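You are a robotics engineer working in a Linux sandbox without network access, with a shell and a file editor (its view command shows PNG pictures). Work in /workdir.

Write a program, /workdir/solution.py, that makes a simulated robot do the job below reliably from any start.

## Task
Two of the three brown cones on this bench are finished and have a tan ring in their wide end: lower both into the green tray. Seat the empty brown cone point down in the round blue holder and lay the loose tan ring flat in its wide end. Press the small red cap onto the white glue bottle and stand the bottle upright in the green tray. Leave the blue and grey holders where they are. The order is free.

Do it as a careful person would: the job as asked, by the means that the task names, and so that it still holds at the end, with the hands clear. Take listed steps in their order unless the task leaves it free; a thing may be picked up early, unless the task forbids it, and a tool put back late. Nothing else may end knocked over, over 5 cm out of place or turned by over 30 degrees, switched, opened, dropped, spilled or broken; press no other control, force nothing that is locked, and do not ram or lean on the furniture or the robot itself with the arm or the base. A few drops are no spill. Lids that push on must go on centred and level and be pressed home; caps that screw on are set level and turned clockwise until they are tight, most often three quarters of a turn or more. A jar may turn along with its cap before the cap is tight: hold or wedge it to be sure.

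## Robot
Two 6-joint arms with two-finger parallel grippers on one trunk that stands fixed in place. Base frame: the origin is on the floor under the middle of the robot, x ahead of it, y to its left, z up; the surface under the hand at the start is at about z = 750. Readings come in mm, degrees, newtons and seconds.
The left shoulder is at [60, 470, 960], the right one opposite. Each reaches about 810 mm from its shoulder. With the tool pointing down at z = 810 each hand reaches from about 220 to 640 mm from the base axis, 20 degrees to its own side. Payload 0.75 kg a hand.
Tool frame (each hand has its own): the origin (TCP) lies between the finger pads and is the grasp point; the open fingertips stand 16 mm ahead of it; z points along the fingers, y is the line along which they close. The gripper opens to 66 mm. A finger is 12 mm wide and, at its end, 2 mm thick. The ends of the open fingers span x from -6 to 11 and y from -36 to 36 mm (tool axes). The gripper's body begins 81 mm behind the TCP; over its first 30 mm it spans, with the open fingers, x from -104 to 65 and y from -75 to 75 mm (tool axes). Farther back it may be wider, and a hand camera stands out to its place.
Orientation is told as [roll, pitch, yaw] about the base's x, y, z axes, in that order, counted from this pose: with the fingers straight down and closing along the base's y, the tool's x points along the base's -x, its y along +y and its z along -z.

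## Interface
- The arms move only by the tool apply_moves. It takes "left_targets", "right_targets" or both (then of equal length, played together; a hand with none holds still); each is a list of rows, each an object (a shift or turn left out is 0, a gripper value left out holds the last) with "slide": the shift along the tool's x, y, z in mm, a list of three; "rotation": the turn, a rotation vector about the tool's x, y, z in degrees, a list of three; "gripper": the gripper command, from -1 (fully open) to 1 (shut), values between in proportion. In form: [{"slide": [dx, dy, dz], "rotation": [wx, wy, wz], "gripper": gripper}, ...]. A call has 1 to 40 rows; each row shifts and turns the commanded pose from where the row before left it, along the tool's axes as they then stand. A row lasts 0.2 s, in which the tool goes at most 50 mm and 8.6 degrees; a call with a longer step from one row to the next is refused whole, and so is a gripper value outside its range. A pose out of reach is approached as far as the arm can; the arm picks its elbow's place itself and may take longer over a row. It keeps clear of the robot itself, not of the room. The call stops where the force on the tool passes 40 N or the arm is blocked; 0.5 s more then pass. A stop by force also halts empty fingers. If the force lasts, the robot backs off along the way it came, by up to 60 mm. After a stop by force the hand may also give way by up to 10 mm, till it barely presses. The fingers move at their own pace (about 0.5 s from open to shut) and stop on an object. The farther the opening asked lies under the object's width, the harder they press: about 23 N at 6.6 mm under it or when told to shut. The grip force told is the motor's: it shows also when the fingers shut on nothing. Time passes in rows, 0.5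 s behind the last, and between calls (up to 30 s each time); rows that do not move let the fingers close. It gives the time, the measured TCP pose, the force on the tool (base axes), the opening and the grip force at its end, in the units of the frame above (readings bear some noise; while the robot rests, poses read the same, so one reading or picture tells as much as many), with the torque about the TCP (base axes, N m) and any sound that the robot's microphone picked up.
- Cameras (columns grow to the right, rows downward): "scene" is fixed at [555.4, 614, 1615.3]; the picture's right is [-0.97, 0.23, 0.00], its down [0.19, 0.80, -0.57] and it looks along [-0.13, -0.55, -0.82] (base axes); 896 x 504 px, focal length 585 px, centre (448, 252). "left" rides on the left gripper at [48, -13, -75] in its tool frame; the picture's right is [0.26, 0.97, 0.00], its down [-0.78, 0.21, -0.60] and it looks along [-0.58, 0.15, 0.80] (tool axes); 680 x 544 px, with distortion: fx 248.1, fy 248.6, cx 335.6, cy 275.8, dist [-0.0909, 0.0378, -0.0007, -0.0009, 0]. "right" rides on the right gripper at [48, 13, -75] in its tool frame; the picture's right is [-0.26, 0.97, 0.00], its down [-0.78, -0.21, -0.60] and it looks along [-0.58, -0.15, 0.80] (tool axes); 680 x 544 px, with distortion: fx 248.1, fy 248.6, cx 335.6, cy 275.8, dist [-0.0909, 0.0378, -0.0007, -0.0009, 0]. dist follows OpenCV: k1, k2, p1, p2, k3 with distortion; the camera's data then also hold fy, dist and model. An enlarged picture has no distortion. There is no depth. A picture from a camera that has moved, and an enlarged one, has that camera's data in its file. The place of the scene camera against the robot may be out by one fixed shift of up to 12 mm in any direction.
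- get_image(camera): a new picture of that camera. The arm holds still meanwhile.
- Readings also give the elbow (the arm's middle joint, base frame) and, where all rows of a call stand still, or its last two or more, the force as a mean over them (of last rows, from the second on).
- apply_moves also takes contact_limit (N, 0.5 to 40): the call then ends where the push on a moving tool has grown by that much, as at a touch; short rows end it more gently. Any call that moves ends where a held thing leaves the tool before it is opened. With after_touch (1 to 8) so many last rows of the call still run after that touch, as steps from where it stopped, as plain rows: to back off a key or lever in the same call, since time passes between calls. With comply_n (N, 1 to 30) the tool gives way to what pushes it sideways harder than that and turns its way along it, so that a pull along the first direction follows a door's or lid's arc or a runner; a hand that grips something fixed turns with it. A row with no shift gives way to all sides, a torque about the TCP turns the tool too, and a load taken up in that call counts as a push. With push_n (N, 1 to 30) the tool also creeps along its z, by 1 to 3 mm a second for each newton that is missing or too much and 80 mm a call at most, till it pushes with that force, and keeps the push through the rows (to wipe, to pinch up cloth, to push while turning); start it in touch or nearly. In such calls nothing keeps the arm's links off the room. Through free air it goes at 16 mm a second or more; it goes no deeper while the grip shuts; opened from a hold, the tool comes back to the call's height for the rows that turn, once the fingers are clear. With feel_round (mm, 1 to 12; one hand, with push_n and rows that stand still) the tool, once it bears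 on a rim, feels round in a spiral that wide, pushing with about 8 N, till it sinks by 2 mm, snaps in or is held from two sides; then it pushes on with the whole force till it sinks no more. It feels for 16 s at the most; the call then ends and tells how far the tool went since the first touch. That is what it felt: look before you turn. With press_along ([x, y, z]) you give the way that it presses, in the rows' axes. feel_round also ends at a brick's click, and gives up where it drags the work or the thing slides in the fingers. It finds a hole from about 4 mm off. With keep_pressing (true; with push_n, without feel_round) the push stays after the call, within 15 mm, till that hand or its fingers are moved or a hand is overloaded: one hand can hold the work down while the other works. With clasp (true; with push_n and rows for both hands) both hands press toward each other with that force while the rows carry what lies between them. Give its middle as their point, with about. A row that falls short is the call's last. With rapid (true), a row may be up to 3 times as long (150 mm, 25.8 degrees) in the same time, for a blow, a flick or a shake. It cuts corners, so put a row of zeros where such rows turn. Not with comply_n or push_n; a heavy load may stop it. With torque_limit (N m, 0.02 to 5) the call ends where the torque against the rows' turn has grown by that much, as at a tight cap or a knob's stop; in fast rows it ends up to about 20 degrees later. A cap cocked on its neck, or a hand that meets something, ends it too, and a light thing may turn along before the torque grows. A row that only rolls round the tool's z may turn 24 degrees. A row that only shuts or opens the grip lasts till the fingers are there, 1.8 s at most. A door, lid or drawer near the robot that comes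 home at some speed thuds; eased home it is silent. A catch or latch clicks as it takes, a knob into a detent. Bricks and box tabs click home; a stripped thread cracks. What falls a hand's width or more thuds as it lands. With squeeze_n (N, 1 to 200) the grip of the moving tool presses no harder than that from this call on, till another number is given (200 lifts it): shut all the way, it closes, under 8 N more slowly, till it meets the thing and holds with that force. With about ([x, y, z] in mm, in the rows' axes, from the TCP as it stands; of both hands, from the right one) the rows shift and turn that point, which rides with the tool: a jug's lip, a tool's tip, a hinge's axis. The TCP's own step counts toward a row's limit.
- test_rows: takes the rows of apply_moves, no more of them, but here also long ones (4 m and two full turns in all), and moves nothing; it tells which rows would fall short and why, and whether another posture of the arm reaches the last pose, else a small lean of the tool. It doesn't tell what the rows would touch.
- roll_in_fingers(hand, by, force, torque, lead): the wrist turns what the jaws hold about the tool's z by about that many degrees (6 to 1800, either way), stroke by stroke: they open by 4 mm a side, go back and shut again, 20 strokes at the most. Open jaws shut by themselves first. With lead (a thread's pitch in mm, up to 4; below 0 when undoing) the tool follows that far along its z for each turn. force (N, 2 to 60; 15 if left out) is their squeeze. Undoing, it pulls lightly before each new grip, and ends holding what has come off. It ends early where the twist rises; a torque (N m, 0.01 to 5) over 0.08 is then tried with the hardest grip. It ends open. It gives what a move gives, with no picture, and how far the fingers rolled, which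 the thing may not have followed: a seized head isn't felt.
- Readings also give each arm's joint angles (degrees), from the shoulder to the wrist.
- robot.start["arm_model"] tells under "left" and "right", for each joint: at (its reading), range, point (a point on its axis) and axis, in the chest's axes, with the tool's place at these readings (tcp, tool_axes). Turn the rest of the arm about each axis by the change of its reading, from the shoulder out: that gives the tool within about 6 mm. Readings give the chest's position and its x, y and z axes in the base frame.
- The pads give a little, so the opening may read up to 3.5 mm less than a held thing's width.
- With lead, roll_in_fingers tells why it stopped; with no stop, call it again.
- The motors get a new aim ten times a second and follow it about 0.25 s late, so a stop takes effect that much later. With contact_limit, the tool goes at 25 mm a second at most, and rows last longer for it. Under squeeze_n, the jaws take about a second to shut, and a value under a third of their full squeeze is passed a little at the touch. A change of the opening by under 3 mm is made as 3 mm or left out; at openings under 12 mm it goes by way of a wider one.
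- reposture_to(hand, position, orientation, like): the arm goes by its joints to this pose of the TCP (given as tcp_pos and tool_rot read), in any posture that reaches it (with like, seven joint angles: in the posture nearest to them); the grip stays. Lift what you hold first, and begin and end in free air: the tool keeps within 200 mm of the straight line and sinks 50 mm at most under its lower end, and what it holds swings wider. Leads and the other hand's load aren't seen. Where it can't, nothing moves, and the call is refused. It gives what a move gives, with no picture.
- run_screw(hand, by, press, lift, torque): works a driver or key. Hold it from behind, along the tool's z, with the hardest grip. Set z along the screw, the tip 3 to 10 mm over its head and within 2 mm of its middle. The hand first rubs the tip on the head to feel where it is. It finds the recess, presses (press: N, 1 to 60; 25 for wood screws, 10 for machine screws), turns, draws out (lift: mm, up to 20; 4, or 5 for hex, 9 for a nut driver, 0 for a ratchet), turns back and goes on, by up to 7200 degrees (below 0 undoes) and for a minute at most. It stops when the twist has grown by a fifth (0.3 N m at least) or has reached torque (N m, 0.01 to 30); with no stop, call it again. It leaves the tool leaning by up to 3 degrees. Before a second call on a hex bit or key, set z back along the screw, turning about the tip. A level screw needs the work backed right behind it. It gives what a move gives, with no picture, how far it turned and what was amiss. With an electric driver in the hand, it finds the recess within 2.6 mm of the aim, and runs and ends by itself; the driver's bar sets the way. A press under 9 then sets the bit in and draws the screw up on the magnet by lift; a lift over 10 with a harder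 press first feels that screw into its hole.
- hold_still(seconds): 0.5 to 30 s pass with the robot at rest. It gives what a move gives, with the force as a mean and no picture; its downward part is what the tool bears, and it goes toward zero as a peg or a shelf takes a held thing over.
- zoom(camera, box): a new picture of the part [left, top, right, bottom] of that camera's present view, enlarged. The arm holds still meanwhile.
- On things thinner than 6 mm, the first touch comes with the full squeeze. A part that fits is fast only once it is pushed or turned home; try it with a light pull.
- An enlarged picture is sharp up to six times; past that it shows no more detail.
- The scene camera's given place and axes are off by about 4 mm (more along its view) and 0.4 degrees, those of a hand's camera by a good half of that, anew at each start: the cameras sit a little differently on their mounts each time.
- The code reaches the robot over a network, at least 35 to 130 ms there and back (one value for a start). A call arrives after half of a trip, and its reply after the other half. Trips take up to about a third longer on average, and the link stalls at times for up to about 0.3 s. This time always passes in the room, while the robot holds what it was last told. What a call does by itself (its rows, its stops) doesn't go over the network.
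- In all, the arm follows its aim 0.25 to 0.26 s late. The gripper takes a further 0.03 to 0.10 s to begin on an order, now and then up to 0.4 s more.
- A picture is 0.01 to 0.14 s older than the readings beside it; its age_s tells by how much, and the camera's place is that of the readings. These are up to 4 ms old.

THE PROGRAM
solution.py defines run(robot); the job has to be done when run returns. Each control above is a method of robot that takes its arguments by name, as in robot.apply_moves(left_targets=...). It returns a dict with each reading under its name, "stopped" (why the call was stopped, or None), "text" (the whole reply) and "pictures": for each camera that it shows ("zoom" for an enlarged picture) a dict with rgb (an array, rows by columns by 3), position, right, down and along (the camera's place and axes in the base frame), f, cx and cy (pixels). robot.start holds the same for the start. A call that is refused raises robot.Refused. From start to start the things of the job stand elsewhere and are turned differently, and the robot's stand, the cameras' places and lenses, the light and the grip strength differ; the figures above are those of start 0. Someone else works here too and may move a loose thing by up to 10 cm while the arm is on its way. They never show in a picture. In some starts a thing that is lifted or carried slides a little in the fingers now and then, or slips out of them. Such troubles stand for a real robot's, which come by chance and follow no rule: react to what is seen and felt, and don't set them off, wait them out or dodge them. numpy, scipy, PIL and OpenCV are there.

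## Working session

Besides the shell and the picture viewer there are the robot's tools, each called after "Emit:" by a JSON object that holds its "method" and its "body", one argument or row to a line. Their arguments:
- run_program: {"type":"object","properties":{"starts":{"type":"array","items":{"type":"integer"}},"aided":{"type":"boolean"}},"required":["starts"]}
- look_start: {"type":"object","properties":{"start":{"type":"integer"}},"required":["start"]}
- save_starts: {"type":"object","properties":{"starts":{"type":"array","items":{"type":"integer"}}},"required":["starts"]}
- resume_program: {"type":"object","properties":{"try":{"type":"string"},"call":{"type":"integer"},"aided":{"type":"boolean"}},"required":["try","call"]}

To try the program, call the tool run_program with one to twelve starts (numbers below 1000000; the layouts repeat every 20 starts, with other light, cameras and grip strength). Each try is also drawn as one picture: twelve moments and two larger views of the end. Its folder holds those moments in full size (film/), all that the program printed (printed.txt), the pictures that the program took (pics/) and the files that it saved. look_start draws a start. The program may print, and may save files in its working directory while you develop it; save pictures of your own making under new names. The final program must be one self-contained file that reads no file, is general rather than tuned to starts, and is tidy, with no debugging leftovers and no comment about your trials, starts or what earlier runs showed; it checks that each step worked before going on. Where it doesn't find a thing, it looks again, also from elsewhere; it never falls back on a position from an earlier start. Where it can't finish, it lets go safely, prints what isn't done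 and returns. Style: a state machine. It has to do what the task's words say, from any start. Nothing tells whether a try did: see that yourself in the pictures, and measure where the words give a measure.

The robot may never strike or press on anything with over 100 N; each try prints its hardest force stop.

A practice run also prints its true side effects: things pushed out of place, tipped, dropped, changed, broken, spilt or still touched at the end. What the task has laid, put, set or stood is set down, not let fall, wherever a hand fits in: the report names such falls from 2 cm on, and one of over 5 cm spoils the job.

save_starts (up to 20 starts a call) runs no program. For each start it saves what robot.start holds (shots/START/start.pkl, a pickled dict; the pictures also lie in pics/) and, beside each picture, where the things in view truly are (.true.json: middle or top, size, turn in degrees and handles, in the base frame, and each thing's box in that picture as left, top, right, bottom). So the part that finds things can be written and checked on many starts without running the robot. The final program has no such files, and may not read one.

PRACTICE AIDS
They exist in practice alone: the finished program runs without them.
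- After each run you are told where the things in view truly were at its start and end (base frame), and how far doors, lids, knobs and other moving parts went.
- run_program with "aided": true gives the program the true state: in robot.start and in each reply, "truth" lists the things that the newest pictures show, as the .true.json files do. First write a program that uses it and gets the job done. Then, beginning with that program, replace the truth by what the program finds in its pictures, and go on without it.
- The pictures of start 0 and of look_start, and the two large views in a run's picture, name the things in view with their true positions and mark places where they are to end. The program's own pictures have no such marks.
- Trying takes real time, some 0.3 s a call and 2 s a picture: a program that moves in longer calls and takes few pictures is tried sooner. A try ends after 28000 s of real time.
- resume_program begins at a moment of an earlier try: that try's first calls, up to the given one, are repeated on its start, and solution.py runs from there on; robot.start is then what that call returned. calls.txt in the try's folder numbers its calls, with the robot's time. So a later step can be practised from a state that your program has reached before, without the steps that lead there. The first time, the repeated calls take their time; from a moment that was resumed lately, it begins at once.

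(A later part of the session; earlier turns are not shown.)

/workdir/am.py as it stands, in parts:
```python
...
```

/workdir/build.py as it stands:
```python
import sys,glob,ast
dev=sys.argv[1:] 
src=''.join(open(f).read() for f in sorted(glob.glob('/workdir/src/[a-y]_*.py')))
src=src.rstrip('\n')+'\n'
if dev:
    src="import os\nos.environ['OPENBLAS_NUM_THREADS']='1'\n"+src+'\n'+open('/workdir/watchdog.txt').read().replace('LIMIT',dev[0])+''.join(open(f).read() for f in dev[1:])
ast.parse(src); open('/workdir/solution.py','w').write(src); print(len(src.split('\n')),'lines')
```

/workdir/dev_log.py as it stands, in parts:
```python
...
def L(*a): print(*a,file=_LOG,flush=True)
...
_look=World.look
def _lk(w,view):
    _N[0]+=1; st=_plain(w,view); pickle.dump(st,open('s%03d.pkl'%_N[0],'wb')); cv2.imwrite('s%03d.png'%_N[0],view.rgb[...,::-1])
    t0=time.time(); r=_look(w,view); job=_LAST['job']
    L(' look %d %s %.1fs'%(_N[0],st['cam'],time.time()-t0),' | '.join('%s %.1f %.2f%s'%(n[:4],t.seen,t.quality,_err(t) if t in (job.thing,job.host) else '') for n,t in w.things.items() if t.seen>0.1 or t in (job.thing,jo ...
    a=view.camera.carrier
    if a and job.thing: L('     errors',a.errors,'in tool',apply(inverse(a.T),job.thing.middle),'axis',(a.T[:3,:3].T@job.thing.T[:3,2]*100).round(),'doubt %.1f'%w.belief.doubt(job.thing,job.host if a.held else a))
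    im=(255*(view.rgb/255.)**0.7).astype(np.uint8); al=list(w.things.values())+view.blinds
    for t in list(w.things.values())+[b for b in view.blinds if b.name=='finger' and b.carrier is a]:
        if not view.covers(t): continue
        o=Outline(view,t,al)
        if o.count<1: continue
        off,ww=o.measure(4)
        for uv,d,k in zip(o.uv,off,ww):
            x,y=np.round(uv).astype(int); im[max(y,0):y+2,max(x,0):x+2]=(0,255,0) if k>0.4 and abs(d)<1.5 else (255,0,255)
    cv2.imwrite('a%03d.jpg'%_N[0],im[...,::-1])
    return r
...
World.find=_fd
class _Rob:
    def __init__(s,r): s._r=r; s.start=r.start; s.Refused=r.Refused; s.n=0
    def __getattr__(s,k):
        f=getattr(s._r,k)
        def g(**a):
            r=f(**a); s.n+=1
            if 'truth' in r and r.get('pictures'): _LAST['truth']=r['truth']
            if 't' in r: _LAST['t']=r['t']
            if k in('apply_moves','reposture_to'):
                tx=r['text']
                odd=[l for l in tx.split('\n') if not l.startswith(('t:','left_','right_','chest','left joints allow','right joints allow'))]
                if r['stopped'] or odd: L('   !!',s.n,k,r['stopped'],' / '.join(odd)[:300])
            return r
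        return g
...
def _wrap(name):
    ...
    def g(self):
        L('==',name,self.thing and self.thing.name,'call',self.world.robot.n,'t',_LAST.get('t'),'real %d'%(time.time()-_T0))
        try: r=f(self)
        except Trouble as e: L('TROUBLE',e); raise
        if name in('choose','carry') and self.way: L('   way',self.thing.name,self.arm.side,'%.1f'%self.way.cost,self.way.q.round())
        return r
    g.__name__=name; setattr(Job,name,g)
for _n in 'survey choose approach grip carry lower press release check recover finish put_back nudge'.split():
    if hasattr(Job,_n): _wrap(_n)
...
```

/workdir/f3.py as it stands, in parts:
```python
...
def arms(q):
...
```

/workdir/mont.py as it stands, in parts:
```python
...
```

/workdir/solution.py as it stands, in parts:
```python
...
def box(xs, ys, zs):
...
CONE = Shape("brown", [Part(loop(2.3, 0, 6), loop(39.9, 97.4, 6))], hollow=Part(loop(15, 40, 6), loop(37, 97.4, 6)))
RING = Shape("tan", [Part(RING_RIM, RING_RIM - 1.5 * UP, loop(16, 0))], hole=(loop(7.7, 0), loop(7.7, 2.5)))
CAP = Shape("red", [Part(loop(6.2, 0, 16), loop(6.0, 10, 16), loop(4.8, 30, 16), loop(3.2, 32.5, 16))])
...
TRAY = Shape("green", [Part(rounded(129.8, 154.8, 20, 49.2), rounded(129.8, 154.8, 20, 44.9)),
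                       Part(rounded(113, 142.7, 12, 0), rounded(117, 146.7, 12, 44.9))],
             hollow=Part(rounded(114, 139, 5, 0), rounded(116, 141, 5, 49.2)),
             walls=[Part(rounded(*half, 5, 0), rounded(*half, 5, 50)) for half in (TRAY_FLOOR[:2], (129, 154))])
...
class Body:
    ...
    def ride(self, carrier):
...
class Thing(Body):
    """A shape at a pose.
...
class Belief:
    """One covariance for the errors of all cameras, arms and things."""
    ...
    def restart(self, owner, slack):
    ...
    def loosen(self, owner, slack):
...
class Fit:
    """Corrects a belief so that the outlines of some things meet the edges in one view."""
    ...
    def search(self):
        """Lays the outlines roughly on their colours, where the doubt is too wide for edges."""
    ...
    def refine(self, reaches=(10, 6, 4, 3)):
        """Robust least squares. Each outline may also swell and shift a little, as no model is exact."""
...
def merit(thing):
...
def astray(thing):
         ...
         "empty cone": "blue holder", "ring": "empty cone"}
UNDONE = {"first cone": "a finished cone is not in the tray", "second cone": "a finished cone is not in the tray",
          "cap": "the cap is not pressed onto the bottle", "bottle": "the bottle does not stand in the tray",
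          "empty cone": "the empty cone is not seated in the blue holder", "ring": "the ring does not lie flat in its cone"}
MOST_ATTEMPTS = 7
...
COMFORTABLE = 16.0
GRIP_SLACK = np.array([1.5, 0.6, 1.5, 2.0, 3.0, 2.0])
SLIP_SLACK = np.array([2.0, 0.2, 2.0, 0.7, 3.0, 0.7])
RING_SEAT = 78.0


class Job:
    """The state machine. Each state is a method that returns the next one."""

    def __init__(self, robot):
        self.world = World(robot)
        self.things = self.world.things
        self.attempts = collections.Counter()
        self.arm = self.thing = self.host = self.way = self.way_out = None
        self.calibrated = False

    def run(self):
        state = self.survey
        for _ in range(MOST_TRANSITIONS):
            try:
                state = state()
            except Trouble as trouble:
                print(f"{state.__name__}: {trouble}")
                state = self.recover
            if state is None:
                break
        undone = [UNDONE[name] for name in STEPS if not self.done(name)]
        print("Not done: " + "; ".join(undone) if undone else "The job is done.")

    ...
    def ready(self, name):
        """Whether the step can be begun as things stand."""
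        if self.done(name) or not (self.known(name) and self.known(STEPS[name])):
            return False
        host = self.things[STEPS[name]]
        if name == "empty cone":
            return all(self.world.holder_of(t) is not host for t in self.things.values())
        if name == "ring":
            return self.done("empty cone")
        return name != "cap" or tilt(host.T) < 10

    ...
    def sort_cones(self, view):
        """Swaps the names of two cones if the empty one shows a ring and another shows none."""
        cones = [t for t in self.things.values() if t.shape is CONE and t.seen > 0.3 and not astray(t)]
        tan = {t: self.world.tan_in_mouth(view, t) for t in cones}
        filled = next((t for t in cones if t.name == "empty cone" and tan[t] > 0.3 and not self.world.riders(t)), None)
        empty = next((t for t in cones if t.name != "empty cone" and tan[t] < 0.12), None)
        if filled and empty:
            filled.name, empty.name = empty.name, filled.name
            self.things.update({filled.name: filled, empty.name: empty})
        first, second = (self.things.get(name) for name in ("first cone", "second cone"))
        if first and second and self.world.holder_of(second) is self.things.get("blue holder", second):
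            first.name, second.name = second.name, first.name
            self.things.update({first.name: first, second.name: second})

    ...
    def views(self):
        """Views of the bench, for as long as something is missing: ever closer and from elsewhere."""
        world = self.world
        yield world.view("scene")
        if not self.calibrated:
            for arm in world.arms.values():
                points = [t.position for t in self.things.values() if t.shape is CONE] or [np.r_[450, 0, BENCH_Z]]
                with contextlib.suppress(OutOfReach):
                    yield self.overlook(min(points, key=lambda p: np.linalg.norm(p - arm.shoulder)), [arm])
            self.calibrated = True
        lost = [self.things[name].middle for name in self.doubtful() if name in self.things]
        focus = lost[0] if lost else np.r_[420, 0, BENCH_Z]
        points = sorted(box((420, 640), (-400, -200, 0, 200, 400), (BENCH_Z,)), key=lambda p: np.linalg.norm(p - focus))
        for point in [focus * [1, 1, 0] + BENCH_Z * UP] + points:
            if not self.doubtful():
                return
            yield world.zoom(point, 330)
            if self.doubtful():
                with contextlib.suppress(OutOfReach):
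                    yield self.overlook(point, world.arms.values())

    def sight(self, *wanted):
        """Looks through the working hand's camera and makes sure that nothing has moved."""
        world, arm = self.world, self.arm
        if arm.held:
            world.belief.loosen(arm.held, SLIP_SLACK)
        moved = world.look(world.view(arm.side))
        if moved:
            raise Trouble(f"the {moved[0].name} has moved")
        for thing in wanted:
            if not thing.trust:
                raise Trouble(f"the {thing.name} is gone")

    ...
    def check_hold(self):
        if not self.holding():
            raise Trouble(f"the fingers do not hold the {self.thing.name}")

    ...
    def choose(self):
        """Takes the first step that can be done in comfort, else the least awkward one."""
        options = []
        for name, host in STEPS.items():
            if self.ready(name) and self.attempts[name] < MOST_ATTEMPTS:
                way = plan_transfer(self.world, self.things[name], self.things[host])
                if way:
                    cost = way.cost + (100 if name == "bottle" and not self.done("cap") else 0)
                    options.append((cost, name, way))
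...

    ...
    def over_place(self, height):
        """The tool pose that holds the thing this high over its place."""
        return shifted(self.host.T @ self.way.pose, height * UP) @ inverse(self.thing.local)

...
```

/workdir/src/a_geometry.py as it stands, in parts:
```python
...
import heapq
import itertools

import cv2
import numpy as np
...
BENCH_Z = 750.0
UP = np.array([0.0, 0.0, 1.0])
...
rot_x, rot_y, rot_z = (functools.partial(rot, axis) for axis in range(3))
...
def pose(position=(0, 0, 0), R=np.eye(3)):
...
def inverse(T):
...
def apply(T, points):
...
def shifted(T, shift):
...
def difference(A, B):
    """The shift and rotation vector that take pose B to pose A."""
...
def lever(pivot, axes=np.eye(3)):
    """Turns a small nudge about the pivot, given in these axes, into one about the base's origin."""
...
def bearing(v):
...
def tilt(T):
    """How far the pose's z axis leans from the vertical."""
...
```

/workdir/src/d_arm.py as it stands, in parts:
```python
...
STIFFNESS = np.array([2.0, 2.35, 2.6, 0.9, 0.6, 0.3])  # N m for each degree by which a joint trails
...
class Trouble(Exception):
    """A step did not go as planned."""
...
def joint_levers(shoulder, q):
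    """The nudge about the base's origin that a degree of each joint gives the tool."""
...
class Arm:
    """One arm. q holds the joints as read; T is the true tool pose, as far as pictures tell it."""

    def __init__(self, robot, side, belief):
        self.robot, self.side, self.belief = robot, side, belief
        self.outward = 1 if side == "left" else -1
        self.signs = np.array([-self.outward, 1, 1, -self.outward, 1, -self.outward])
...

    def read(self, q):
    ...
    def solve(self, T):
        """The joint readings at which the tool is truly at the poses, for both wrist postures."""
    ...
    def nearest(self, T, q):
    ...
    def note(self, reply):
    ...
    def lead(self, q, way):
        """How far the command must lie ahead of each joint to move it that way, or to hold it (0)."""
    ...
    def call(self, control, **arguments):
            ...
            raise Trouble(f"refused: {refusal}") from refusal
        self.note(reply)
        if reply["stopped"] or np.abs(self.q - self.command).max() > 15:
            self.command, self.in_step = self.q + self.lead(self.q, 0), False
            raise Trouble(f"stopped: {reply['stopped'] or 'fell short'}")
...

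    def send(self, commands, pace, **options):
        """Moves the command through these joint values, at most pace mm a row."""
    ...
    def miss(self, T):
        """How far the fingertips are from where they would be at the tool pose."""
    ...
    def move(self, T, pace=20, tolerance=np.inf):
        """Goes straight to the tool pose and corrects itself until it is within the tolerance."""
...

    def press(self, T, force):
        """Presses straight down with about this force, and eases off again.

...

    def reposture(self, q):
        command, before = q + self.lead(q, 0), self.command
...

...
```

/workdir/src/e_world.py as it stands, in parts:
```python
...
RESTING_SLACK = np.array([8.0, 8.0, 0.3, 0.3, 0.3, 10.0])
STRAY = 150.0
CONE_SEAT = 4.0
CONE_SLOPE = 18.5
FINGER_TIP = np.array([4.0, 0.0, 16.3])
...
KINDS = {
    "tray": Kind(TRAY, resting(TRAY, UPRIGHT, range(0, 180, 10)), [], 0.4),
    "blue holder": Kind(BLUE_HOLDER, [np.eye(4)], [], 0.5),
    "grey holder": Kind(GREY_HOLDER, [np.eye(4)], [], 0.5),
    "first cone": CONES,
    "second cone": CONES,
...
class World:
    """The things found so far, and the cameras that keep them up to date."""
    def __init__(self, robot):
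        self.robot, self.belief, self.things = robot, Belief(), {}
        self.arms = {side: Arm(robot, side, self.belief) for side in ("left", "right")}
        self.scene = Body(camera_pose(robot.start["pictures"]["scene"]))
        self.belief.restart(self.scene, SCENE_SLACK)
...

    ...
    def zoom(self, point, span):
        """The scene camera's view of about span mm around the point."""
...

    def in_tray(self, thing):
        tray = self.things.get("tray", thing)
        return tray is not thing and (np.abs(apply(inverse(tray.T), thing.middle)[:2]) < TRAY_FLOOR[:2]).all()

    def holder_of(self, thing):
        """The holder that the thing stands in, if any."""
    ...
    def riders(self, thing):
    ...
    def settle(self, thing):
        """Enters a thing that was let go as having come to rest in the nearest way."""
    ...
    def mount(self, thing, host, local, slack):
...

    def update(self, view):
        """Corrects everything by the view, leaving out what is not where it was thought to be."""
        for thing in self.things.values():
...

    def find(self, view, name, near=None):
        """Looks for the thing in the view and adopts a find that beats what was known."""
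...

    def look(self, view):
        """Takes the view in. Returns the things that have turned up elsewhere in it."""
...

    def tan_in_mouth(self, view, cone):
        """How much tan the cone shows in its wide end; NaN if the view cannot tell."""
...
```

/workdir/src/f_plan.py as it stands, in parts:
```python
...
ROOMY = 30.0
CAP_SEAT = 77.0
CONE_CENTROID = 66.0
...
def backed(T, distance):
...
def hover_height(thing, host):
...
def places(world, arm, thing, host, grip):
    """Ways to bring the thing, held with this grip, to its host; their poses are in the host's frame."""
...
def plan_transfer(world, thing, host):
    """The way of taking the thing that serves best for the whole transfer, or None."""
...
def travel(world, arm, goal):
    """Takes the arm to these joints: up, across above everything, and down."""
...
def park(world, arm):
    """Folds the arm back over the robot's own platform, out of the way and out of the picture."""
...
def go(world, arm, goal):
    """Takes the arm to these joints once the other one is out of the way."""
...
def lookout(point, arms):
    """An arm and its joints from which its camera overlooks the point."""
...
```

```bash
cd /workdir && cat runs/009_start10/log.txt | cut -c1-260 | sed -n 145,300p
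```

```text
== approach bottle call 109 t 198.8 real 314
   grip 42 -> 42.0 0.1
  find tray False 0.2s
  find first cone False 0.0s
 look 30 right 0.5s tray 0.5 0.27 e[ 0 -4  0] t0/0 | blue 1.0 0.99 | grey 0.3 0.90 | firs 0.3 0.22 | seco 0.7 0.69 | ring 1.0 0.74 | cap 1.0 0.95 | bott 0.7 0.41 e[-2 -7  0] t0/0  
     errors [-0.9  0.  -0.4  3.4 -1.3 -1.7 -6.4 -8.5 -0.7] in tool [ 12.5   0.4 100.4] axis [-50.  -0. -86.] doubt 0.7
   move [345.4 -90.  859.3] calls 113..113 miss 1.0 [ 0.   0.  -1.   0.1  0.2 -0.1] F [ 1.9  3.3 -3.8]
  find tray False 0.0s
 look 31 right 0.3s tray 0.4 0.25 e[ 0 -4  0] t0/0 | blue 0.7 0.96 | grey 0.2 0.77 | seco 0.7 0.59 | ring 1.0 0.71 | cap 1.0 0.96 | bott 0.8 0.48 e[-2 -7  0] t0/0  
     errors [-1.   0.2 -0.5  3.5 -1.2 -1.6 -6.3 -8.6 -0.8] in tool [10.2  0.1 56.5] axis [-50.   1. -87.] doubt 0.6
   move [345.9 -73.1 830.1] calls 115..117 miss 1.3 [-1.   0.6  0.4  0.1 -0.1  0.3] F [ 3.8  4.8 -1.4]
  find tray False 0.0s
  find second cone False 0.6s
  find ring False 0.0s
 look 32 right 0.8s tray 0.3 0.29 e[ 0 -4  0] t0/0 | blue 0.6 0.97 | seco 0.2 0.01 | ring 0.2 0.00 | cap 1.0 0.88 | bott 0.7 0.41 e[-2 -6  0] t0/0  
     errors [-1.   0.1 -0.4  3.5 -1.2 -1.5 -6.2 -8.5 -0.9] in tool [11.6 -1.1 24.1] axis [-50.  -0. -87.] doubt 0.6
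== grip bottle call 118 t 213.7 real 332
   grip 0 -> 14.2 23.9
   move [344.8 -72.9 870.3] calls 120..120 miss 2.7 [-0.9 -0.1 -2.5 -0.3  0.1  0.1] F [-1.6 -1.7 -3.2]
== carry bottle call 120 t 217.9 real 337
  find tray False 0.0s
 look 33 right 0.2s tray 0.2 0.09 e[ 0 -4  0] t0/0 | firs 0.2 0.33 | seco 0.7 0.55 | cap 0.2 0.04 | bott 0.6 0.53 e[-1 -6  0] t2/1  
     errors [-1.   0.1 -0.4  3.5 -1.1 -1.5 -6.2 -8.5 -0.9] in tool [ 8.9 -0.3 24.2] axis [-46.   1. -89.] doubt 2.0
   way bottle right 7.6 [52. 48. 49. -6. 56.  8.]
== lower bottle call 122 t 223.1 real 343
 look 34 right 0.3s tray 0.3 0.98 e[ 0 -4  0] t0/0 | blue 0.4 0.98 | firs 0.5 0.94 | seco 0.7 0.83 | cap 0.2 0.00 | bott 0.6 0.58 e[ 0 -6 -1] t0/2  
     errors [-1.   0.2 -0.4  3.4 -1.3 -1.7 -6.1 -8.3 -0.8] in tool [ 8.6 -0.4 24.8] axis [-48.   1. -88.] doubt 2.3
   move [466.7  26.6 899.1] calls 124..125 miss 1.6 [-0.6 -1.3  0.5 -0.2  0.1 -0.1] F [-6.2 -9.1 -2.5]
   move [466.7  26.6 849.1] calls 126..126 miss 0.6 [-0.4 -0.2  0.4  0.   0.  -0.1] F [-0.6  0.  -2.1]
 look 35 right 0.2s tray 0.2 0.88 e[ 0 -4  0] t0/0 | blue 0.4 0.93 | firs 0.4 0.73 | seco 0.6 0.73 | cap 0.2 0.00 | bott 0.6 0.55 e[ 0 -4  0] t0/1  
     errors [-1.   0.1 -0.4  3.3 -1.3 -1.6 -6.  -8.1 -1. ] in tool [ 8.  -0.5 25.4] axis [-48.   1. -88.] doubt 2.3
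   move [465.9  25.9 834.3] calls 128..128 miss 1.7 [ 0.6  0.7  1.4 -0.1 -0.  -0.2] F [ 5.1  6.  -1.7]
== release bottle call 128 t 230.9 real 357
   grip 42 -> 42.2 0.1
   move [441.9  -0.5 901.2] calls 130..130 miss 1.1 [ 0.9  0.1  0.4  0.1 -0.2 -0.2] F [-2.5 -2.9 -2.4]
== check bottle call 130 t 235.0 real 362
 look 36 right 0.2s tray 0.6 0.93 e[ 0 -4  0] t0/0 | blue 0.8 0.95 | firs 0.7 0.81 | seco 1.0 0.54 | empt 0.6 0.73 | cap 1.0 0.78 | bott 0.7 0.62 e[-1 -4  0] t0/0  
     errors [-1.   0.1 -0.4  3.4 -1.3 -1.7 -5.9 -8.  -1. ] in tool [ 10.6   0.  101. ] axis [-49.   1. -87.] doubt 0.9
 look 37 scene 0.1s tray 0.6 0.90 e[ 0 -4  0] t0/0 | blue 0.9 1.00 | grey 1.0 0.97 | firs 1.0 0.55 | seco 1.0 0.70 | empt 1.0 0.73 | ring 1.0 0.92 | cap 1.0 0.99 | bott 0.7 0.98 e[-1 -4  0] t0/0  
== choose bottle call 132 t 235.0 real 366
   way empty cone left 1.5 [-35.  32. 123. -22. -46.  13.]
== approach empty cone call 132 t 235.0 real 366
   grip 66.0 -> 65.5 0.1
 look 38 left 0.1s tray 0.4 0.56 | blue 0.0 0.00 e[-1 -4 -1] t0/0 | firs 0.2 0.44 | empt 1.0 0.93 e[-1 -4  0] t0/0  
     errors [ 1.2 -0.   0.  -3.4 -1.4 -1.6 -6.4 -2.   1.2] in tool [18.   3.8 95. ] axis [-94.  -1. -34.] doubt 1.0
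   move [515.2 238.7 843.2] calls 139..139 miss 3.5 [-2.   1.  -2.4  0.2  0.5  0.3] F [-2.9  1.2  0.9]
   move [552.8 229.7 829.1] calls 140..141 miss 1.8 [-0.1  1.7  0.4 -0.1  0.2  0.3] F [-1.5  0.   0.1]
 look 39 left 0.1s tray 0.4 0.54 | blue 0.0 0.00 e[-1 -4 -1] t0/0 | empt 1.0 0.96 e[-1 -4  0] t0/0  
     errors [ 1.2 -0.1 -0.1 -3.7 -1.2 -1.5 -6.1 -2.3  1.1] in tool [13.3 -1.7 53.2] axis [-94.  -0. -35.] doubt 0.8
   move [583.7 222.3 817.5] calls 143..143 miss 1.3 [-1.  -0.1 -0.7  0.1  0.2 -0.2] F [-2.6 -0.2 -1.9]
 look 40 left 0.1s tray 0.5 0.65 | blue 0.0 0.00 e[-1 -4 -1] t0/0 | empt 1.0 0.95 e[-1 -4  0] t0/0  
     errors [ 1.2 -0.  -0.1 -3.5 -1.3 -1.4 -6.  -2.1  1. ] in tool [11.6  0.3 19.9] axis [-94.   0. -34.] doubt 0.7
== grip empty cone call 144 t 256.8 real 392
   grip 0 -> 50.0 23.9
   move [583.  221.9 876.9] calls 146..146 miss 1.4 [-0.3  0.1 -1.3 -0.1  0.   0.1] F [-1.6  0.2 -2.8]
== carry empty cone call 146 t 261.0 real 397
 look 41 left 0.1s tray 0.3 0.78 | blue 0.0 0.00 e[-1 -4 -1] t0/0 | empt 0.8 0.80 e[-1 -4  0] t0/0  
     errors [ 1.2 -0.  -0.1 -3.5 -1.4 -1.4 -6.  -2.1  1. ] in tool [11.8  0.1 20. ] axis [-93.  -0. -36.] doubt 4.6
   way empty cone left 1.1 [-21.  22. 128.  87. -61. -31.]
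== lower empty cone call 148 t 267.3 real 409
  find second cone False 0.7s
 look 42 left 1.0s tray 0.5 0.57 | blue 0.3 0.67 e[-1 -4 -1] t0/0 | firs 0.7 0.57 | seco 0.5 0.28 | empt 0.8 0.72 e[-1 -3  0] t0/1 | cap 0.9 0.81 | bott 0.5 0.73  
     errors [ 1.3 -0.1 -0.  -3.7 -1.6 -1.2 -5.9 -0.9  0.4] in tool [11.6  0.1 20.1] axis [-93.   0. -36.] doubt 1.1
   move [353.8 174.1 887.1] calls 150..150 miss 1.7 [-0.7  0.7 -1.3  0.2  0.   0. ] F [-1.8  1.9 -2.3]
   move [353.8 174.1 870.1] calls 151..153 miss 0.8 [-0.3  0.3  0.6  0.3 -0.1 -0.1] F [ 2.8 -0.2 -1.5]
  find second cone False 0.0s
 look 43 left 0.2s tray 0.5 0.47 | blue 0.4 0.49 e[-1 -4 -1] t0/0 | firs 0.6 0.63 | seco 0.3 0.29 | empt 0.8 0.67 e[-1 -3  0] t0/2 | cap 0.9 0.79 | bott 0.5 0.69  
     errors [ 1.3 -0.1 -0.  -3.7 -1.7 -1.1 -5.9 -0.8  0.1] in tool [11.6  0.1 20. ] axis [-93.   0. -36.] doubt 1.1
   move [353.8 174.1 822.1] calls 155..155 miss 0.9 [ 0.9  0.1 -0.  -0.1 -0.1  0.1] F [ 1.7 -1.  -1.7]
== release empty cone call 155 t 277.9 real 430
   grip 66.0 -> 66.0 0.2
   move [354.8 244.4 848.7] calls 157..157 miss 2.6 [-1.6 -0.3 -1.9  0.   0.3 -0.3] F [-2.8  0.8 -2.1]
== check empty cone call 157 t 282.1 real 434
 look 44 left 0.2s tray 0.6 0.69 | blue 0.8 0.83 e[-1 -3 -1] t0/0 | firs 0.3 0.45 | seco 0.2 0.36 | empt 0.7 0.91 e[-1 -2 -1] t0/1 | cap 0.4 0.55 | bott 0.5 0.70  
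     errors [ 1.3 -0.1 -0.  -3.5 -1.7 -1.1 -6.3 -1.   0.1] in tool [ 9.9  2.1 93.6] axis [-94.   0. -34.] doubt 2.7
 look 45 scene 0.1s tray 0.6 0.91 | blue 0.7 0.75 e[-1 -2 -1] t0/0 | grey 1.0 0.96 | firs 1.0 0.53 | seco 1.0 0.71 | empt 0.7 0.99 e[-1 -5 -1] t1/1 | ring 1.0 0.90 | cap 1.0 0.92 | bott 0.7 0.93  
== choose empty cone call 159 t 282.1 real 437
   way ring left 2.2 [-19.  20. 109.   4.  52. -18.]
== approach ring call 159 t 282.1 real 437
   grip 66.0 -> 66.0 0.1
 look 46 left 0.1s empt 0.0 0.00 e[-1 -5 -1] t1/1 | ring 1.0 0.82 e[-1 -4 -1] t0/0  
     errors [ 1.2 -0.  -0.  -3.9 -1.7 -1.  -6.4 -1.1  0. ] in tool [ 3.6  2.8 72.2] axis [   0.   -0. -100.] doubt 1.0
   move [427.7 353.9 800.6] calls 165..167 miss 1.5 [-1.3 -0.1 -0.5 -0.   0.   0.3] F [-5.6  0.8  0.6]
 look 47 left 0.1s empt 0.0 0.00 e[-1 -5 -1] t1/1 | ring 1.0 0.78 e[-1 -4 -1] t0/0  
     errors [ 1.2 -0.  -0.  -3.9 -1.7 -1.  -6.4 -1.1  0.1] in tool [ 2.8  0.3 42.8] axis [   0.    0. -100.] doubt 0.7
   move [427.7 353.9 775.9] calls 169..170 miss 0.2 [-0.1 -0.  -0.1  0.1  0.  -0. ] F [ 6.  -0.8 -2.1]
 look 48 left 0.1s empt 0.0 0.00 e[-1 -5 -1] t1/1 | ring 1.0 0.71 e[-1 -4 -1] t0/0  
     errors [ 1.2 -0.1 -0.  -3.8 -1.7 -1.  -6.4 -1.2  0.1] in tool [ 3.9  0.1 18.4] axis [   0.    0. -100.] doubt 0.6
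== grip ring call 171 t 303.7 real 458
   grip 0 -> 56.8 24.0
   move [427.5 353.6 815.9] calls 173..173 miss 1.4 [-0.4 -1.3  0.1 -0.2 -0.3  0. ] F [ 1.4 -1.9 -1.3]
== carry ring call 173 t 307.7 real 462
 look 49 left 0.0s empt 0.0 0.00 e[-1 -5 -1] t1/1 | ring 0.9 0.79 e[-2 -4  1] t1/0  
     errors [ 1.2 -0.1 -0.  -3.8 -1.6 -1.  -6.4 -1.1  0.1] in tool [ 4.3  0.  17.1] axis [  -1.    2. -100.] doubt 4.2
   way ring left 0.2 [-48.  21.  91.   6.  71. -19.]
== lower ring call 175 t 311.6 real 466
 look 50 left 0.1s tray 0.5 0.96 | blue 0.3 0.72 | firs 0.9 0.34 | empt 0.5 0.95 e[-1 -4 -1] t1/1 | ring 0.9 0.74 e[-2 -3  1] t1/2 | cap 0.6 0.85 | bott 0.4 0.50  
     errors [ 1.3 -0.2  0.  -3.8 -1.4 -1.  -6.  -1.3 -0.1] in tool [ 4.2  0.1 16.6] axis [   2.    2. -100.] doubt 1.1
   move [358.2 154.3 905.4] calls 177..177 miss 1.9 [-0.4 -0.5  1.6 -0.4  0.   0. ] F [-6.3  7.9 -2.8]
   move [358.2 154.3 888.4] calls 178..180 miss 0.4 [-0.3 -0.1  0.2 -0.1 -0.  -0.1] F [ 4.  -2.8  0.5]
 look 51 left 0.1s tray 0.5 0.92 | blue 0.3 0.96 | firs 0.9 0.33 | empt 0.5 0.79 e[-1 -4 -1] t1/1 | ring 0.9 0.79 e[-1 -4  1] t1/3 | cap 1.0 0.85 | bott 0.4 0.59  
     errors [ 1.3 -0.3  0.  -3.9 -1.4 -0.9 -6.  -1.4 -0.1] in tool [ 4.   0.2 16.9] axis [   3.    2. -100.] doubt 1.0
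   move [358.  154.6 870.8] calls 182..186 miss 0.9 [ 0.3 -0.7 -0.  -0.1 -0.1  0.3] F [-3.3  4.4 -2.2]
== release ring call 186 t 327.0 real 490
   grip 66.0 -> 66.0 0.1
   move [358.8 150.6 925.8] calls 188..188 miss 0.9 [-0.8 -0.4 -0.1  0.1  0.2 -0.3] F [-1.6 -0.2 -2.6]
== check ring call 188 t 330.5 real 493
 look 52 left 0.2s tray 0.7 0.80 | blue 0.3 0.91 | firs 1.0 0.37 | seco 0.2 0.47 | empt 1.0 0.82 e[-1 -4 -1] t1/1 | ring 1.0 0.83 e[ 0 -4  0] t0/1 | cap 1.0 0.95 | bott 0.7 0.53  
     errors [ 1.3 -0.3  0.1 -3.8 -1.4 -0.9 -6.  -1.3 -0.2] in tool [ 3.7  1.7 81.3] axis [   5.    5. -100.] doubt 1.5
 look 53 scene 0.1s tray 0.6 0.92 | blue 0.7 0.84 | grey 1.0 0.96 | firs 1.0 0.56 | seco 1.0 0.72 | empt 0.7 0.92 e[-1 -4 -1] t1/1 | ring 0.7 0.97 e[-1 -4  0] t0/1 | cap 1.0 0.95 | bott 0.7 0.91  
== choose ring call 190 t 330.5 real 496
   way ring left 0.2 [-48.  21.  91.   6.  71. -19.]
== finish ring call 190 t 330.5 real 496
```

```bash
cd /workdir && python am.py 9 10 2 0.9 26 30 33 42
```

```text
(no output)
```

View /workdir/pics/m.png

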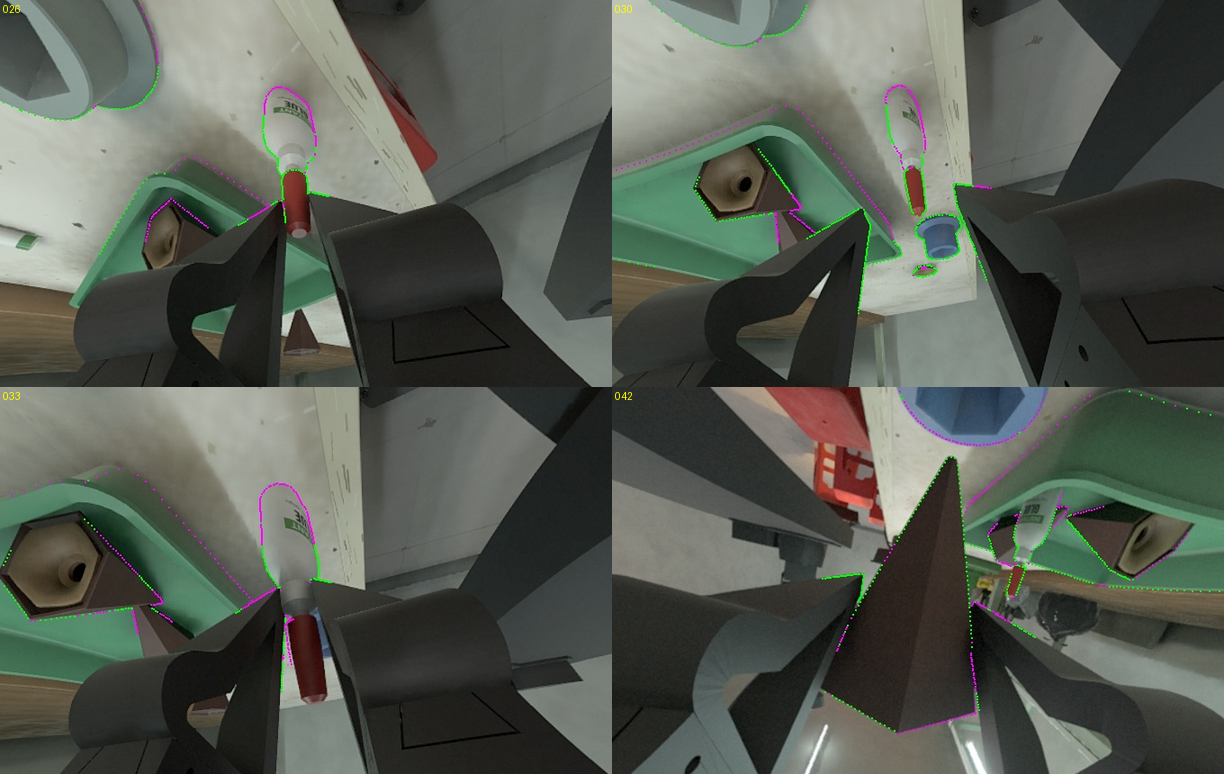

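```bash
cd /workdir && python - <<'E'
from PIL import Image
a=Image.open('runs/009_start10/a033.jpg').crop((0,60,300,300)).resize((750,600),Image.LANCZOS)
b=Image.open('runs/009_start10/a042.jpg').crop((380,0,680,240)).resize((750,600),Image.LANCZOS)
W=Image.new('RGB',(1500,600)); W.paste(a,(0,0)); W.paste(b,(750,0)); W.save('pics/m.png')
E
```

```text
(no output)
```

View /workdir/pics/m.png

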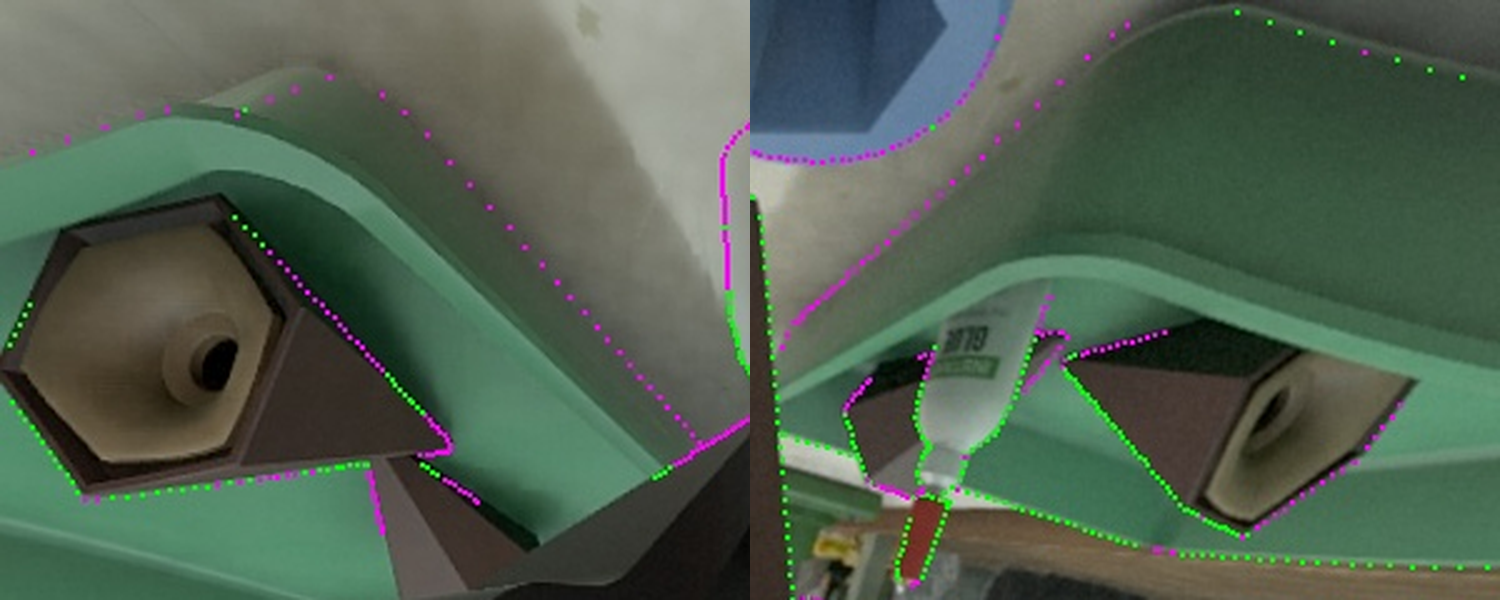

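```bash
cd /workdir && cp -r src old/src_009 && python - <<'E'
import re
def sub(f,a,b,n=1):
    s=open(f).read(); assert s.count(a)==n,(f,a,s.count(a)); open(f,'w').write(s.replace(a,b))
# ---- arm
f='src/d_arm.py'
sub(f,'''    def __init__(self, robot, side, belief):
        self.robot, self.side, self.belief = robot, side, belief
''','''    def __init__(self, robot, side, belief, sounds):
        self.robot, self.side, self.belief, self.sounds = robot, side, belief, sounds
''')
sub(f,'''        self.note(reply)
        if reply["stopped"] or''','''        self.note(reply)
        self.sounds += re.findall(r"\\b(snap|pop)\\b", reply["text"])
        if reply["stopped"] or''')
s=open(f).read(); a=s.index('    def press(self, T, force):'); b=s.index('    def reposture(self, q):')
s=s[:a]+'''    def press(self, T, force, until):
        """Presses straight down towards the tool pose, ever harder until told or up to this force.

        The soft joints would make the tool skid sideways, so each joint is given its own share of
        the load, and what the tool still strays from the vertical through T is corrected.
        """
        correction = np.zeros(6)
        for load in np.arange(3, force + 1, 3):
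            q = self.nearest(shifted(T, (self.T[2, 3] - T[2, 3]) * UP), self.q)
            correction += 0.6 * (q - self.q)
            J = np.linalg.solve(lever(T[:3, 3]), joint_levers(self.shoulder, q))
            unloaded, share = q + self.lead(q, 0) + correction, -load * np.degrees(J[2]) / 1000 / STIFFNESS
            self.send([unloaded + share] * 2, 10)
            if until() or self.T[2, 3] < T[2, 3] - 7:
                break
        self.send([unloaded + share / 3] * 2, 10)

'''+s[b:]
open(f,'w').write(s)
sub('src/a_geometry.py','import itertools\n','import itertools\nimport re\n')
# ---- world
f='src/e_world.py'
sub(f,'''        self.robot, self.belief, self.things = robot, Belief(), {}
        self.arms = {side: Arm(robot, side, self.belief) for side in ("left", "right")}
''','''        self.robot, self.belief, self.things, self.sounds = robot, Belief(), {}, []
        self.arms = {side: Arm(robot, side, self.belief, self.sounds) for side in ("left", "right")}
''')
sub(f,'''STRAY = 150.0
''','''GRIP_SLACK = np.array([1.5, 0.6, 1.5, 2.0, 3.0, 2.0])
CREEP_SLACK = np.array([2.0, 0.2, 2.0, 0.7, 3.0, 0.7])
SLIDE_SLACK = np.array([9.0, 0.5, 9.0, 3.0, 14.0, 3.0])
STRAY = 150.0
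''')
sub(f,'''    def in_tray(self, thing):
''','''    def snapped(self):
        """Whether the cap was heard to snap on and has not popped off since."""
        return self.sounds[-1:] == ["snap"]

    def in_tray(self, thing):
''')
sub(f,'''    def update(self, view):
''','''    def follow_slide(self, view, thing):
        """Finds the held thing anew if a much looser fit shows that it has slid in the fingers."""
        others = [t for t in self.things.values() if t is not thing and t.carrier is not thing]
        trials = []
        for slack in (CREEP_SLACK, SLIDE_SLACK):
            trials.append(Thing(thing.name, thing.shape, thing.local, thing.carrier))
            belief = Belief()
            belief.restart(trials[-1], slack)
            fit = Fit(belief, view, trials[-1:], others)
            fit.search()
            fit.search()
            fit.refine()
        if merit(trials[1]) > max(merit(trials[0]) + 0.1, 0.3):
            thing.local = trials[1].local
        self.belief.loosen(thing, CREEP_SLACK)

    def update(self, view):
''')
s=open(f).read(); a=s.index('    def look(self, view):'); b=s.index('    def tan_in_mouth')
s=s[:a]+'''    def look(self, view, wanted=()):
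        """Takes the view in. Returns the things that have turned up elsewhere in it."""
        arm = view.camera.carrier
        if arm and arm.held:
            self.follow_slide(view, arm.held)
        self.update(view)
        before = {t: t.T for t in self.things.values()
                  if t.carrier is None and (astray(t) or t in wanted and t.seen > 0.4 and t.quality < 0.7)}
        return [t for t, T in before.items()
                if self.find(view, t.name, t.middle) and np.linalg.norm(t.middle - apply(T, t.centre)) > 8]

'''+s[b:]
open(f,'w').write(s)
sub('src/f_plan.py','CAP_SEAT = 77.0','CAP_SEAT = 79.0')
E
cat > src/g_job.py <<'E'


# ---------------------------------------------------------------- the job

STEPS = {"first cone": "tray", "second cone": "tray", "cap": "bottle", "bottle": "tray",
         "empty cone": "blue holder", "ring": "empty cone"}
UNDONE = {
    "first cone": "a finished cone is not in the tray",
    "second cone": "a finished cone is not in the tray",
    "cap": "the cap is not pressed onto the bottle",
    "bottle": "the bottle does not stand in the tray",
    "empty cone": "the empty cone is not seated in the blue holder",
    "ring": "the ring does not lie flat in its cone",
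}
MOST_ATTEMPTS = 7
MOST_TROUBLES = 25
COMFORTABLE = 16.0
RING_SEAT = 83.0
CAP_FORCE = 27.0


class Job:
    """The state machine. Each state is a method that returns the next one."""

    def __init__(self, robot):
        self.world = World(robot)
        self.things = self.world.things
        self.attempts, self.troubles = collections.Counter(), 0
        self.arm = self.thing = self.host = self.pick = self.place = self.origin = self.way_out = None
        self.calibrated = self.surveyed = False

    def run(self):
        state = self.survey
        while state:
            try:
                state = state()
            except Trouble as trouble:
                print(f"{state.__name__}: {trouble}")
                self.troubles += 1
                state = self.recover if self.troubles < MOST_TROUBLES else self.give_up
        undone = [UNDONE[name] for name in STEPS if not self.done(name)]
        print("Not done: " + "; ".join(undone) if undone else "The job is done.")

    # -------- what is known

    def known(self, name):
        return name in self.things and self.things[name].trust > 0

    def done(self, name):
        if not (self.known(name) and STEPS[name] in self.things):
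            return False
        thing, host = self.things[name], self.things[STEPS[name]]
        if name == "ring":
            return thing.carrier is host and tilt(thing.local) < 8
        if name == "cap":
            return thing.carrier is host and self.world.snapped()
        if name == "empty cone":
            return thing.carrier is None and self.world.holder_of(thing) is host
        return thing.carrier is None and self.world.in_tray(thing) and (thing.shape is CONE or tilt(thing.T) < 10)

    def ready(self, name):
        """Whether the step can be begun as things stand."""
        if self.done(name) or not (self.known(name) and self.known(STEPS[name])):
            return False
        host = self.things[STEPS[name]]
        if name == "empty cone":
            return all(self.world.holder_of(t) is not host for t in self.things.values())
        if name == "ring":
            return self.done("empty cone")
        return name != "cap" or tilt(host.T) < 10

    def doubtful(self):
        return [name for name, kind in KINDS.items()
                if name not in self.things or self.things[name].trust < kind.sure + 0.08]

    def sort_cones(self, view):
        """Swaps the names of two cones if the empty one shows a ring and another shows none."""
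        cones = [t for t in self.things.values() if t.shape is CONE and t.seen > 0.3 and not astray(t)]
        tan = {t: self.world.tan_in_mouth(view, t) for t in cones}
        filled = next((t for t in cones if t.name == "empty cone" and tan[t] > 0.3 and not self.world.riders(t)), None)
        empty = next((t for t in cones if t.name != "empty cone" and tan[t] < 0.12), None)
        if filled and empty:
            filled.name, empty.name = empty.name, filled.name
            self.things.update({filled.name: filled, empty.name: empty})
        first, second = (self.things.get(name) for name in ("first cone", "second cone"))
        if first and second and self.world.holder_of(second) is self.things.get("blue holder", second):
            first.name, second.name = second.name, first.name
            self.things.update({first.name: first, second.name: second})

    def overlook(self, point, arms):
        arm, q = lookout(point, arms)
        go(self.world, arm, q)
        return self.world.view(arm.side)

    def views(self):
        """Views of the bench, for as long as something is missing: ever closer and from elsewhere."""
        world = self.world
        yield world.view("scene")
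        if not self.calibrated:
            for arm in world.arms.values():
                points = [t.position for t in self.things.values() if t.shape is CONE] or [np.r_[450, 0, BENCH_Z]]
                with contextlib.suppress(OutOfReach):
                    yield self.overlook(min(points, key=lambda p: np.linalg.norm(p - arm.shoulder)), [arm])
            self.calibrated = True
        lost = [self.things[name].middle for name in self.doubtful() if name in self.things]
        focus = lost[0] if lost else np.r_[420, 0, BENCH_Z]
        points = sorted(box((420, 640), range(-400, 401, 200), (BENCH_Z,)), key=lambda p: np.linalg.norm(p - focus))
        for point in [focus * [1, 1, 0] + BENCH_Z * UP] + points:
            if not self.doubtful():
                return
            yield world.zoom(point, 330)
            if self.doubtful():
                with contextlib.suppress(OutOfReach):
                    yield self.overlook(point, world.arms.values())

    def sight(self, wanted):
        """Looks through the working hand's camera and makes sure that nothing has moved."""
        world = self.world
        moved = world.look(world.view(self.arm.side), [wanted])
        if not (moved or wanted.trust):
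            moved = world.look(world.zoom(wanted.middle, 330), [wanted])
        if moved:
            raise Trouble(f"the {moved[0].name} has moved")
        if not wanted.trust:
            raise Trouble(f"the {wanted.name} is gone")

    def holding(self):
        narrowest, widest = KINDS[self.thing.name].widths
        return narrowest < self.arm.opening < widest

    def check_hold(self):
        if not self.holding():
            raise Trouble(f"the fingers do not hold the {self.thing.name}")

    def over_place(self, height):
        """The tool pose that holds the thing this high over its place."""
        return shifted(self.host.T @ self.place.pose, height * UP) @ inverse(self.thing.local)

    def sight_place(self):
        """Looks at the place and at the held thing, which must not have slid far since the plan."""
        planned = self.over_place(0)
        self.check_hold()
        self.sight(self.host)
        if (np.linalg.norm(difference(self.over_place(0), planned).reshape(2, 3), axis=1) > (12, 8)).any():
            raise Trouble(f"the {self.thing.name} has slid in the fingers")

    def let_go(self):
        arm, kind = self.arm, KINDS[self.thing.name]
        arm.grip(kind.opening)
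        self.world.settle(self.thing)
        arm.held, self.thing.trust = None, 0.0
        self.way_out = backed(arm.T, kind.standoff)

    # -------- states

    def survey(self):
        for arm in self.world.arms.values():
            park(self.world, arm)
        for view in self.views():
            self.world.look(view)
            for name in self.doubtful():
                self.world.find(view, name)
            self.sort_cones(view)
        self.surveyed = True
        return self.choose

    def choose(self):
        """Takes the first step that can be done in comfort, else the least awkward one."""
        options = []
        for name, host in STEPS.items():
            if self.ready(name) and self.attempts[name] < MOST_ATTEMPTS:
                way = plan_transfer(self.world, self.things[name], self.things[host])
                if way:
                    cost = way.cost + (100 if name == "bottle" and not self.done("cap") else 0)
                    options.append((cost, name, way))
                    if cost < COMFORTABLE:
                        break
        if not options:
            return self.finish if self.surveyed else self.survey
        _, name, self.pick = min(options)
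        self.arm, self.thing, self.host = self.pick.arm, self.things[name], self.things[STEPS[name]]
        self.attempts[name] += 1
        self.surveyed = False
        return self.approach

    def approach(self):
        arm, thing, grip, kind = self.arm, self.thing, self.pick.pose, KINDS[self.thing.name]
        arm.grip(kind.opening)
        go(self.world, arm, self.pick.q)
        self.sight(thing)
        self.way_out = backed(thing.T @ grip, kind.standoff)
        if arm.miss(self.way_out) > 4:
            arm.move(self.way_out)
        arm.move(backed(thing.T @ grip, 0.45 * kind.standoff), 12, 2.0)
        self.sight(thing)
        arm.move(thing.T @ grip, 10, 1.5)
        self.sight(thing)
        if arm.miss(thing.T @ grip) > 2:
            arm.move(thing.T @ grip, 10, 1.5)
        return self.grip

    def grip(self):
        arm, thing = self.arm, self.thing
        arm.grip(0)
        self.check_hold()
        holder = self.world.holder_of(thing)
        if holder:
            holder.local = pose(holder.position, rot_z(bearing(thing.T[:3, 0])))
        self.origin = thing.T
        thing.ride(arm)
        arm.held, self.way_out = thing, None
        across = apply(thing.local, apply(inverse(thing.local), FINGER_TIP)[2] * UP)[1]
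        thing.local = shifted(thing.local, [0, -across, 0])
        self.world.belief.restart(thing, GRIP_SLACK)
        arm.move(shifted(arm.T, KINDS[thing.name].lift * UP), 12)
        return self.carry

    def carry(self):
        self.check_hold()
        self.sight(self.host)
        self.place = next(places(self.world, self.arm, self.thing, self.host, inverse(self.thing.local)), None)
        if self.place is None:
            return self.put_back
        travel(self.world, self.arm, self.place.q)
        return self.lower

    def lower(self):
        arm, hover = self.arm, hover_height(self.thing, self.host)
        self.sight_place()
        self.way_out = self.over_place(hover)
        arm.move(self.way_out, 12, 3.0)
        if self.host.shape is TRAY:
            arm.move(self.over_place(15), 12)
            self.sight_place()
            arm.move(self.over_place(0), 8, 2.0)
            return self.release
        for _ in range(3):
            arm.move(self.over_place(hover - 17), 8, 1.0)
            self.sight_place()
            if arm.miss(self.over_place(hover - 17)) < 1.5:
                break
        if self.thing.shape is CAP:
            return self.press
        arm.move(self.over_place(0), 8, 1.0)
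        return self.release

    def press(self):
        arm = self.arm
        arm.move(self.over_place(4), 6, 1.5)
        seated = shifted(arm.T, apply(self.host.T, CAP_SEAT * UP) - self.thing.position)
        arm.press(seated, CAP_FORCE, self.world.snapped)
        return self.release

    def release(self):
        thing = self.thing
        self.check_hold()
        self.let_go()
        if thing.shape is CAP:
            self.world.mount(thing, self.host, self.place.pose, [0.5, 0.5, 4, 1, 1, 1])
        elif thing.shape is RING:
            self.world.mount(thing, self.host, pose(RING_SEAT * UP, self.place.pose[:3, :3]), [2, 2, 4, 6, 6, 8])
        return self.check

    def check(self):
        world = self.world
        self.arm.move(self.way_out, 10)
        self.way_out = None
        world.look(world.view(self.arm.side), [self.thing])
        world.look(world.view("scene"))
        return self.choose if all(self.known(name) for name in self.things) else self.survey

    def put_back(self):
        """Sets the held thing down where it was taken."""
        arm, T = self.arm, self.origin @ inverse(self.thing.local)
        above = shifted(T, KINDS[self.thing.name].lift * UP)
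        travel(self.world, arm, arm.nearest(above, self.pick.q))
        arm.move(above, 12, 2.0)
        arm.move(T, 8, 2.0)
        self.let_go()
        return self.check

    def recover(self):
        arm, way_out, self.way_out = self.arm, self.way_out, None
        if arm is None:
            return self.survey
        if arm.held:
            arm.grip(0)
        if arm.held and not self.holding():
            self.let_go()
            self.way_out = None
        if not arm.held:
            arm.grip(KINDS[self.thing.name].opening)
        if way_out is not None:
            arm.move(way_out, 12)
        if arm.held:
            self.attempts[self.thing.name] += 1
            return self.carry if self.attempts[self.thing.name] < MOST_ATTEMPTS else self.put_back
        return self.survey

    def give_up(self):
        """Leaves the hands empty and as clear as they will go."""
        if self.arm and self.arm.held:
            with contextlib.suppress(Trouble):
                self.put_back()
            with contextlib.suppress(Trouble):
                if self.arm.held:
                    self.let_go()
                self.arm.move(self.way_out, 10)
        return self.finish

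    def finish(self):
        for arm in self.world.arms.values():
            with contextlib.suppress(Trouble):
                park(self.world, arm)
        return None


def run(robot):
    Job(robot).run()
E
python - <<'E'
f='/workdir/dev_log.py'; s=open(f).read()
s=s.replace("def _lk(w,view):","def _lk(w,view,wanted=()):").replace("r=_look(w,view); job","r=_look(w,view,wanted); job")
s=s.replace("""        if name in('choose','carry') and self.way: L('   way',self.thing.name,self.arm.side,'%.1f'%self.way.cost,self.way.q.round())""",
"""        way=self.pick if name=='choose' and r==self.approach else self.place if name=='carry' else None
        if way: L('   way',self.thing.name,self.arm.side,'%.1f'%way.cost,way.q.round())""")
s=s.replace("recover finish put_back nudge","recover finish put_back nudge give_up")
s=s.replace("class _Rob:","""_fs=World.follow_slide
def _fsl(w,view,t):
    T=t.local; _fs(w,view,t)
    if t.local is not T: L('  SLIDE',apply(t.local,t.centre)-apply(T,t.centre),difference(t.local,T)[3:])
World.follow_slide=_fsl
class _Rob:""")
s=s.replace("if r['stopped'] or odd: L('   !!',s.n,k,r['stopped'],' / '.join(odd)[:300])","if r['stopped'] or odd: L('   !!',s.n,k,r['stopped'],' / '.join(odd)[:300],r.get('heard'))")
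open(f,'w').write(s)
E
python build.py 1800 dev_log.py; python -m pyflakes solution.py 2>/dev/null | head
```

```text
1824 lines
```

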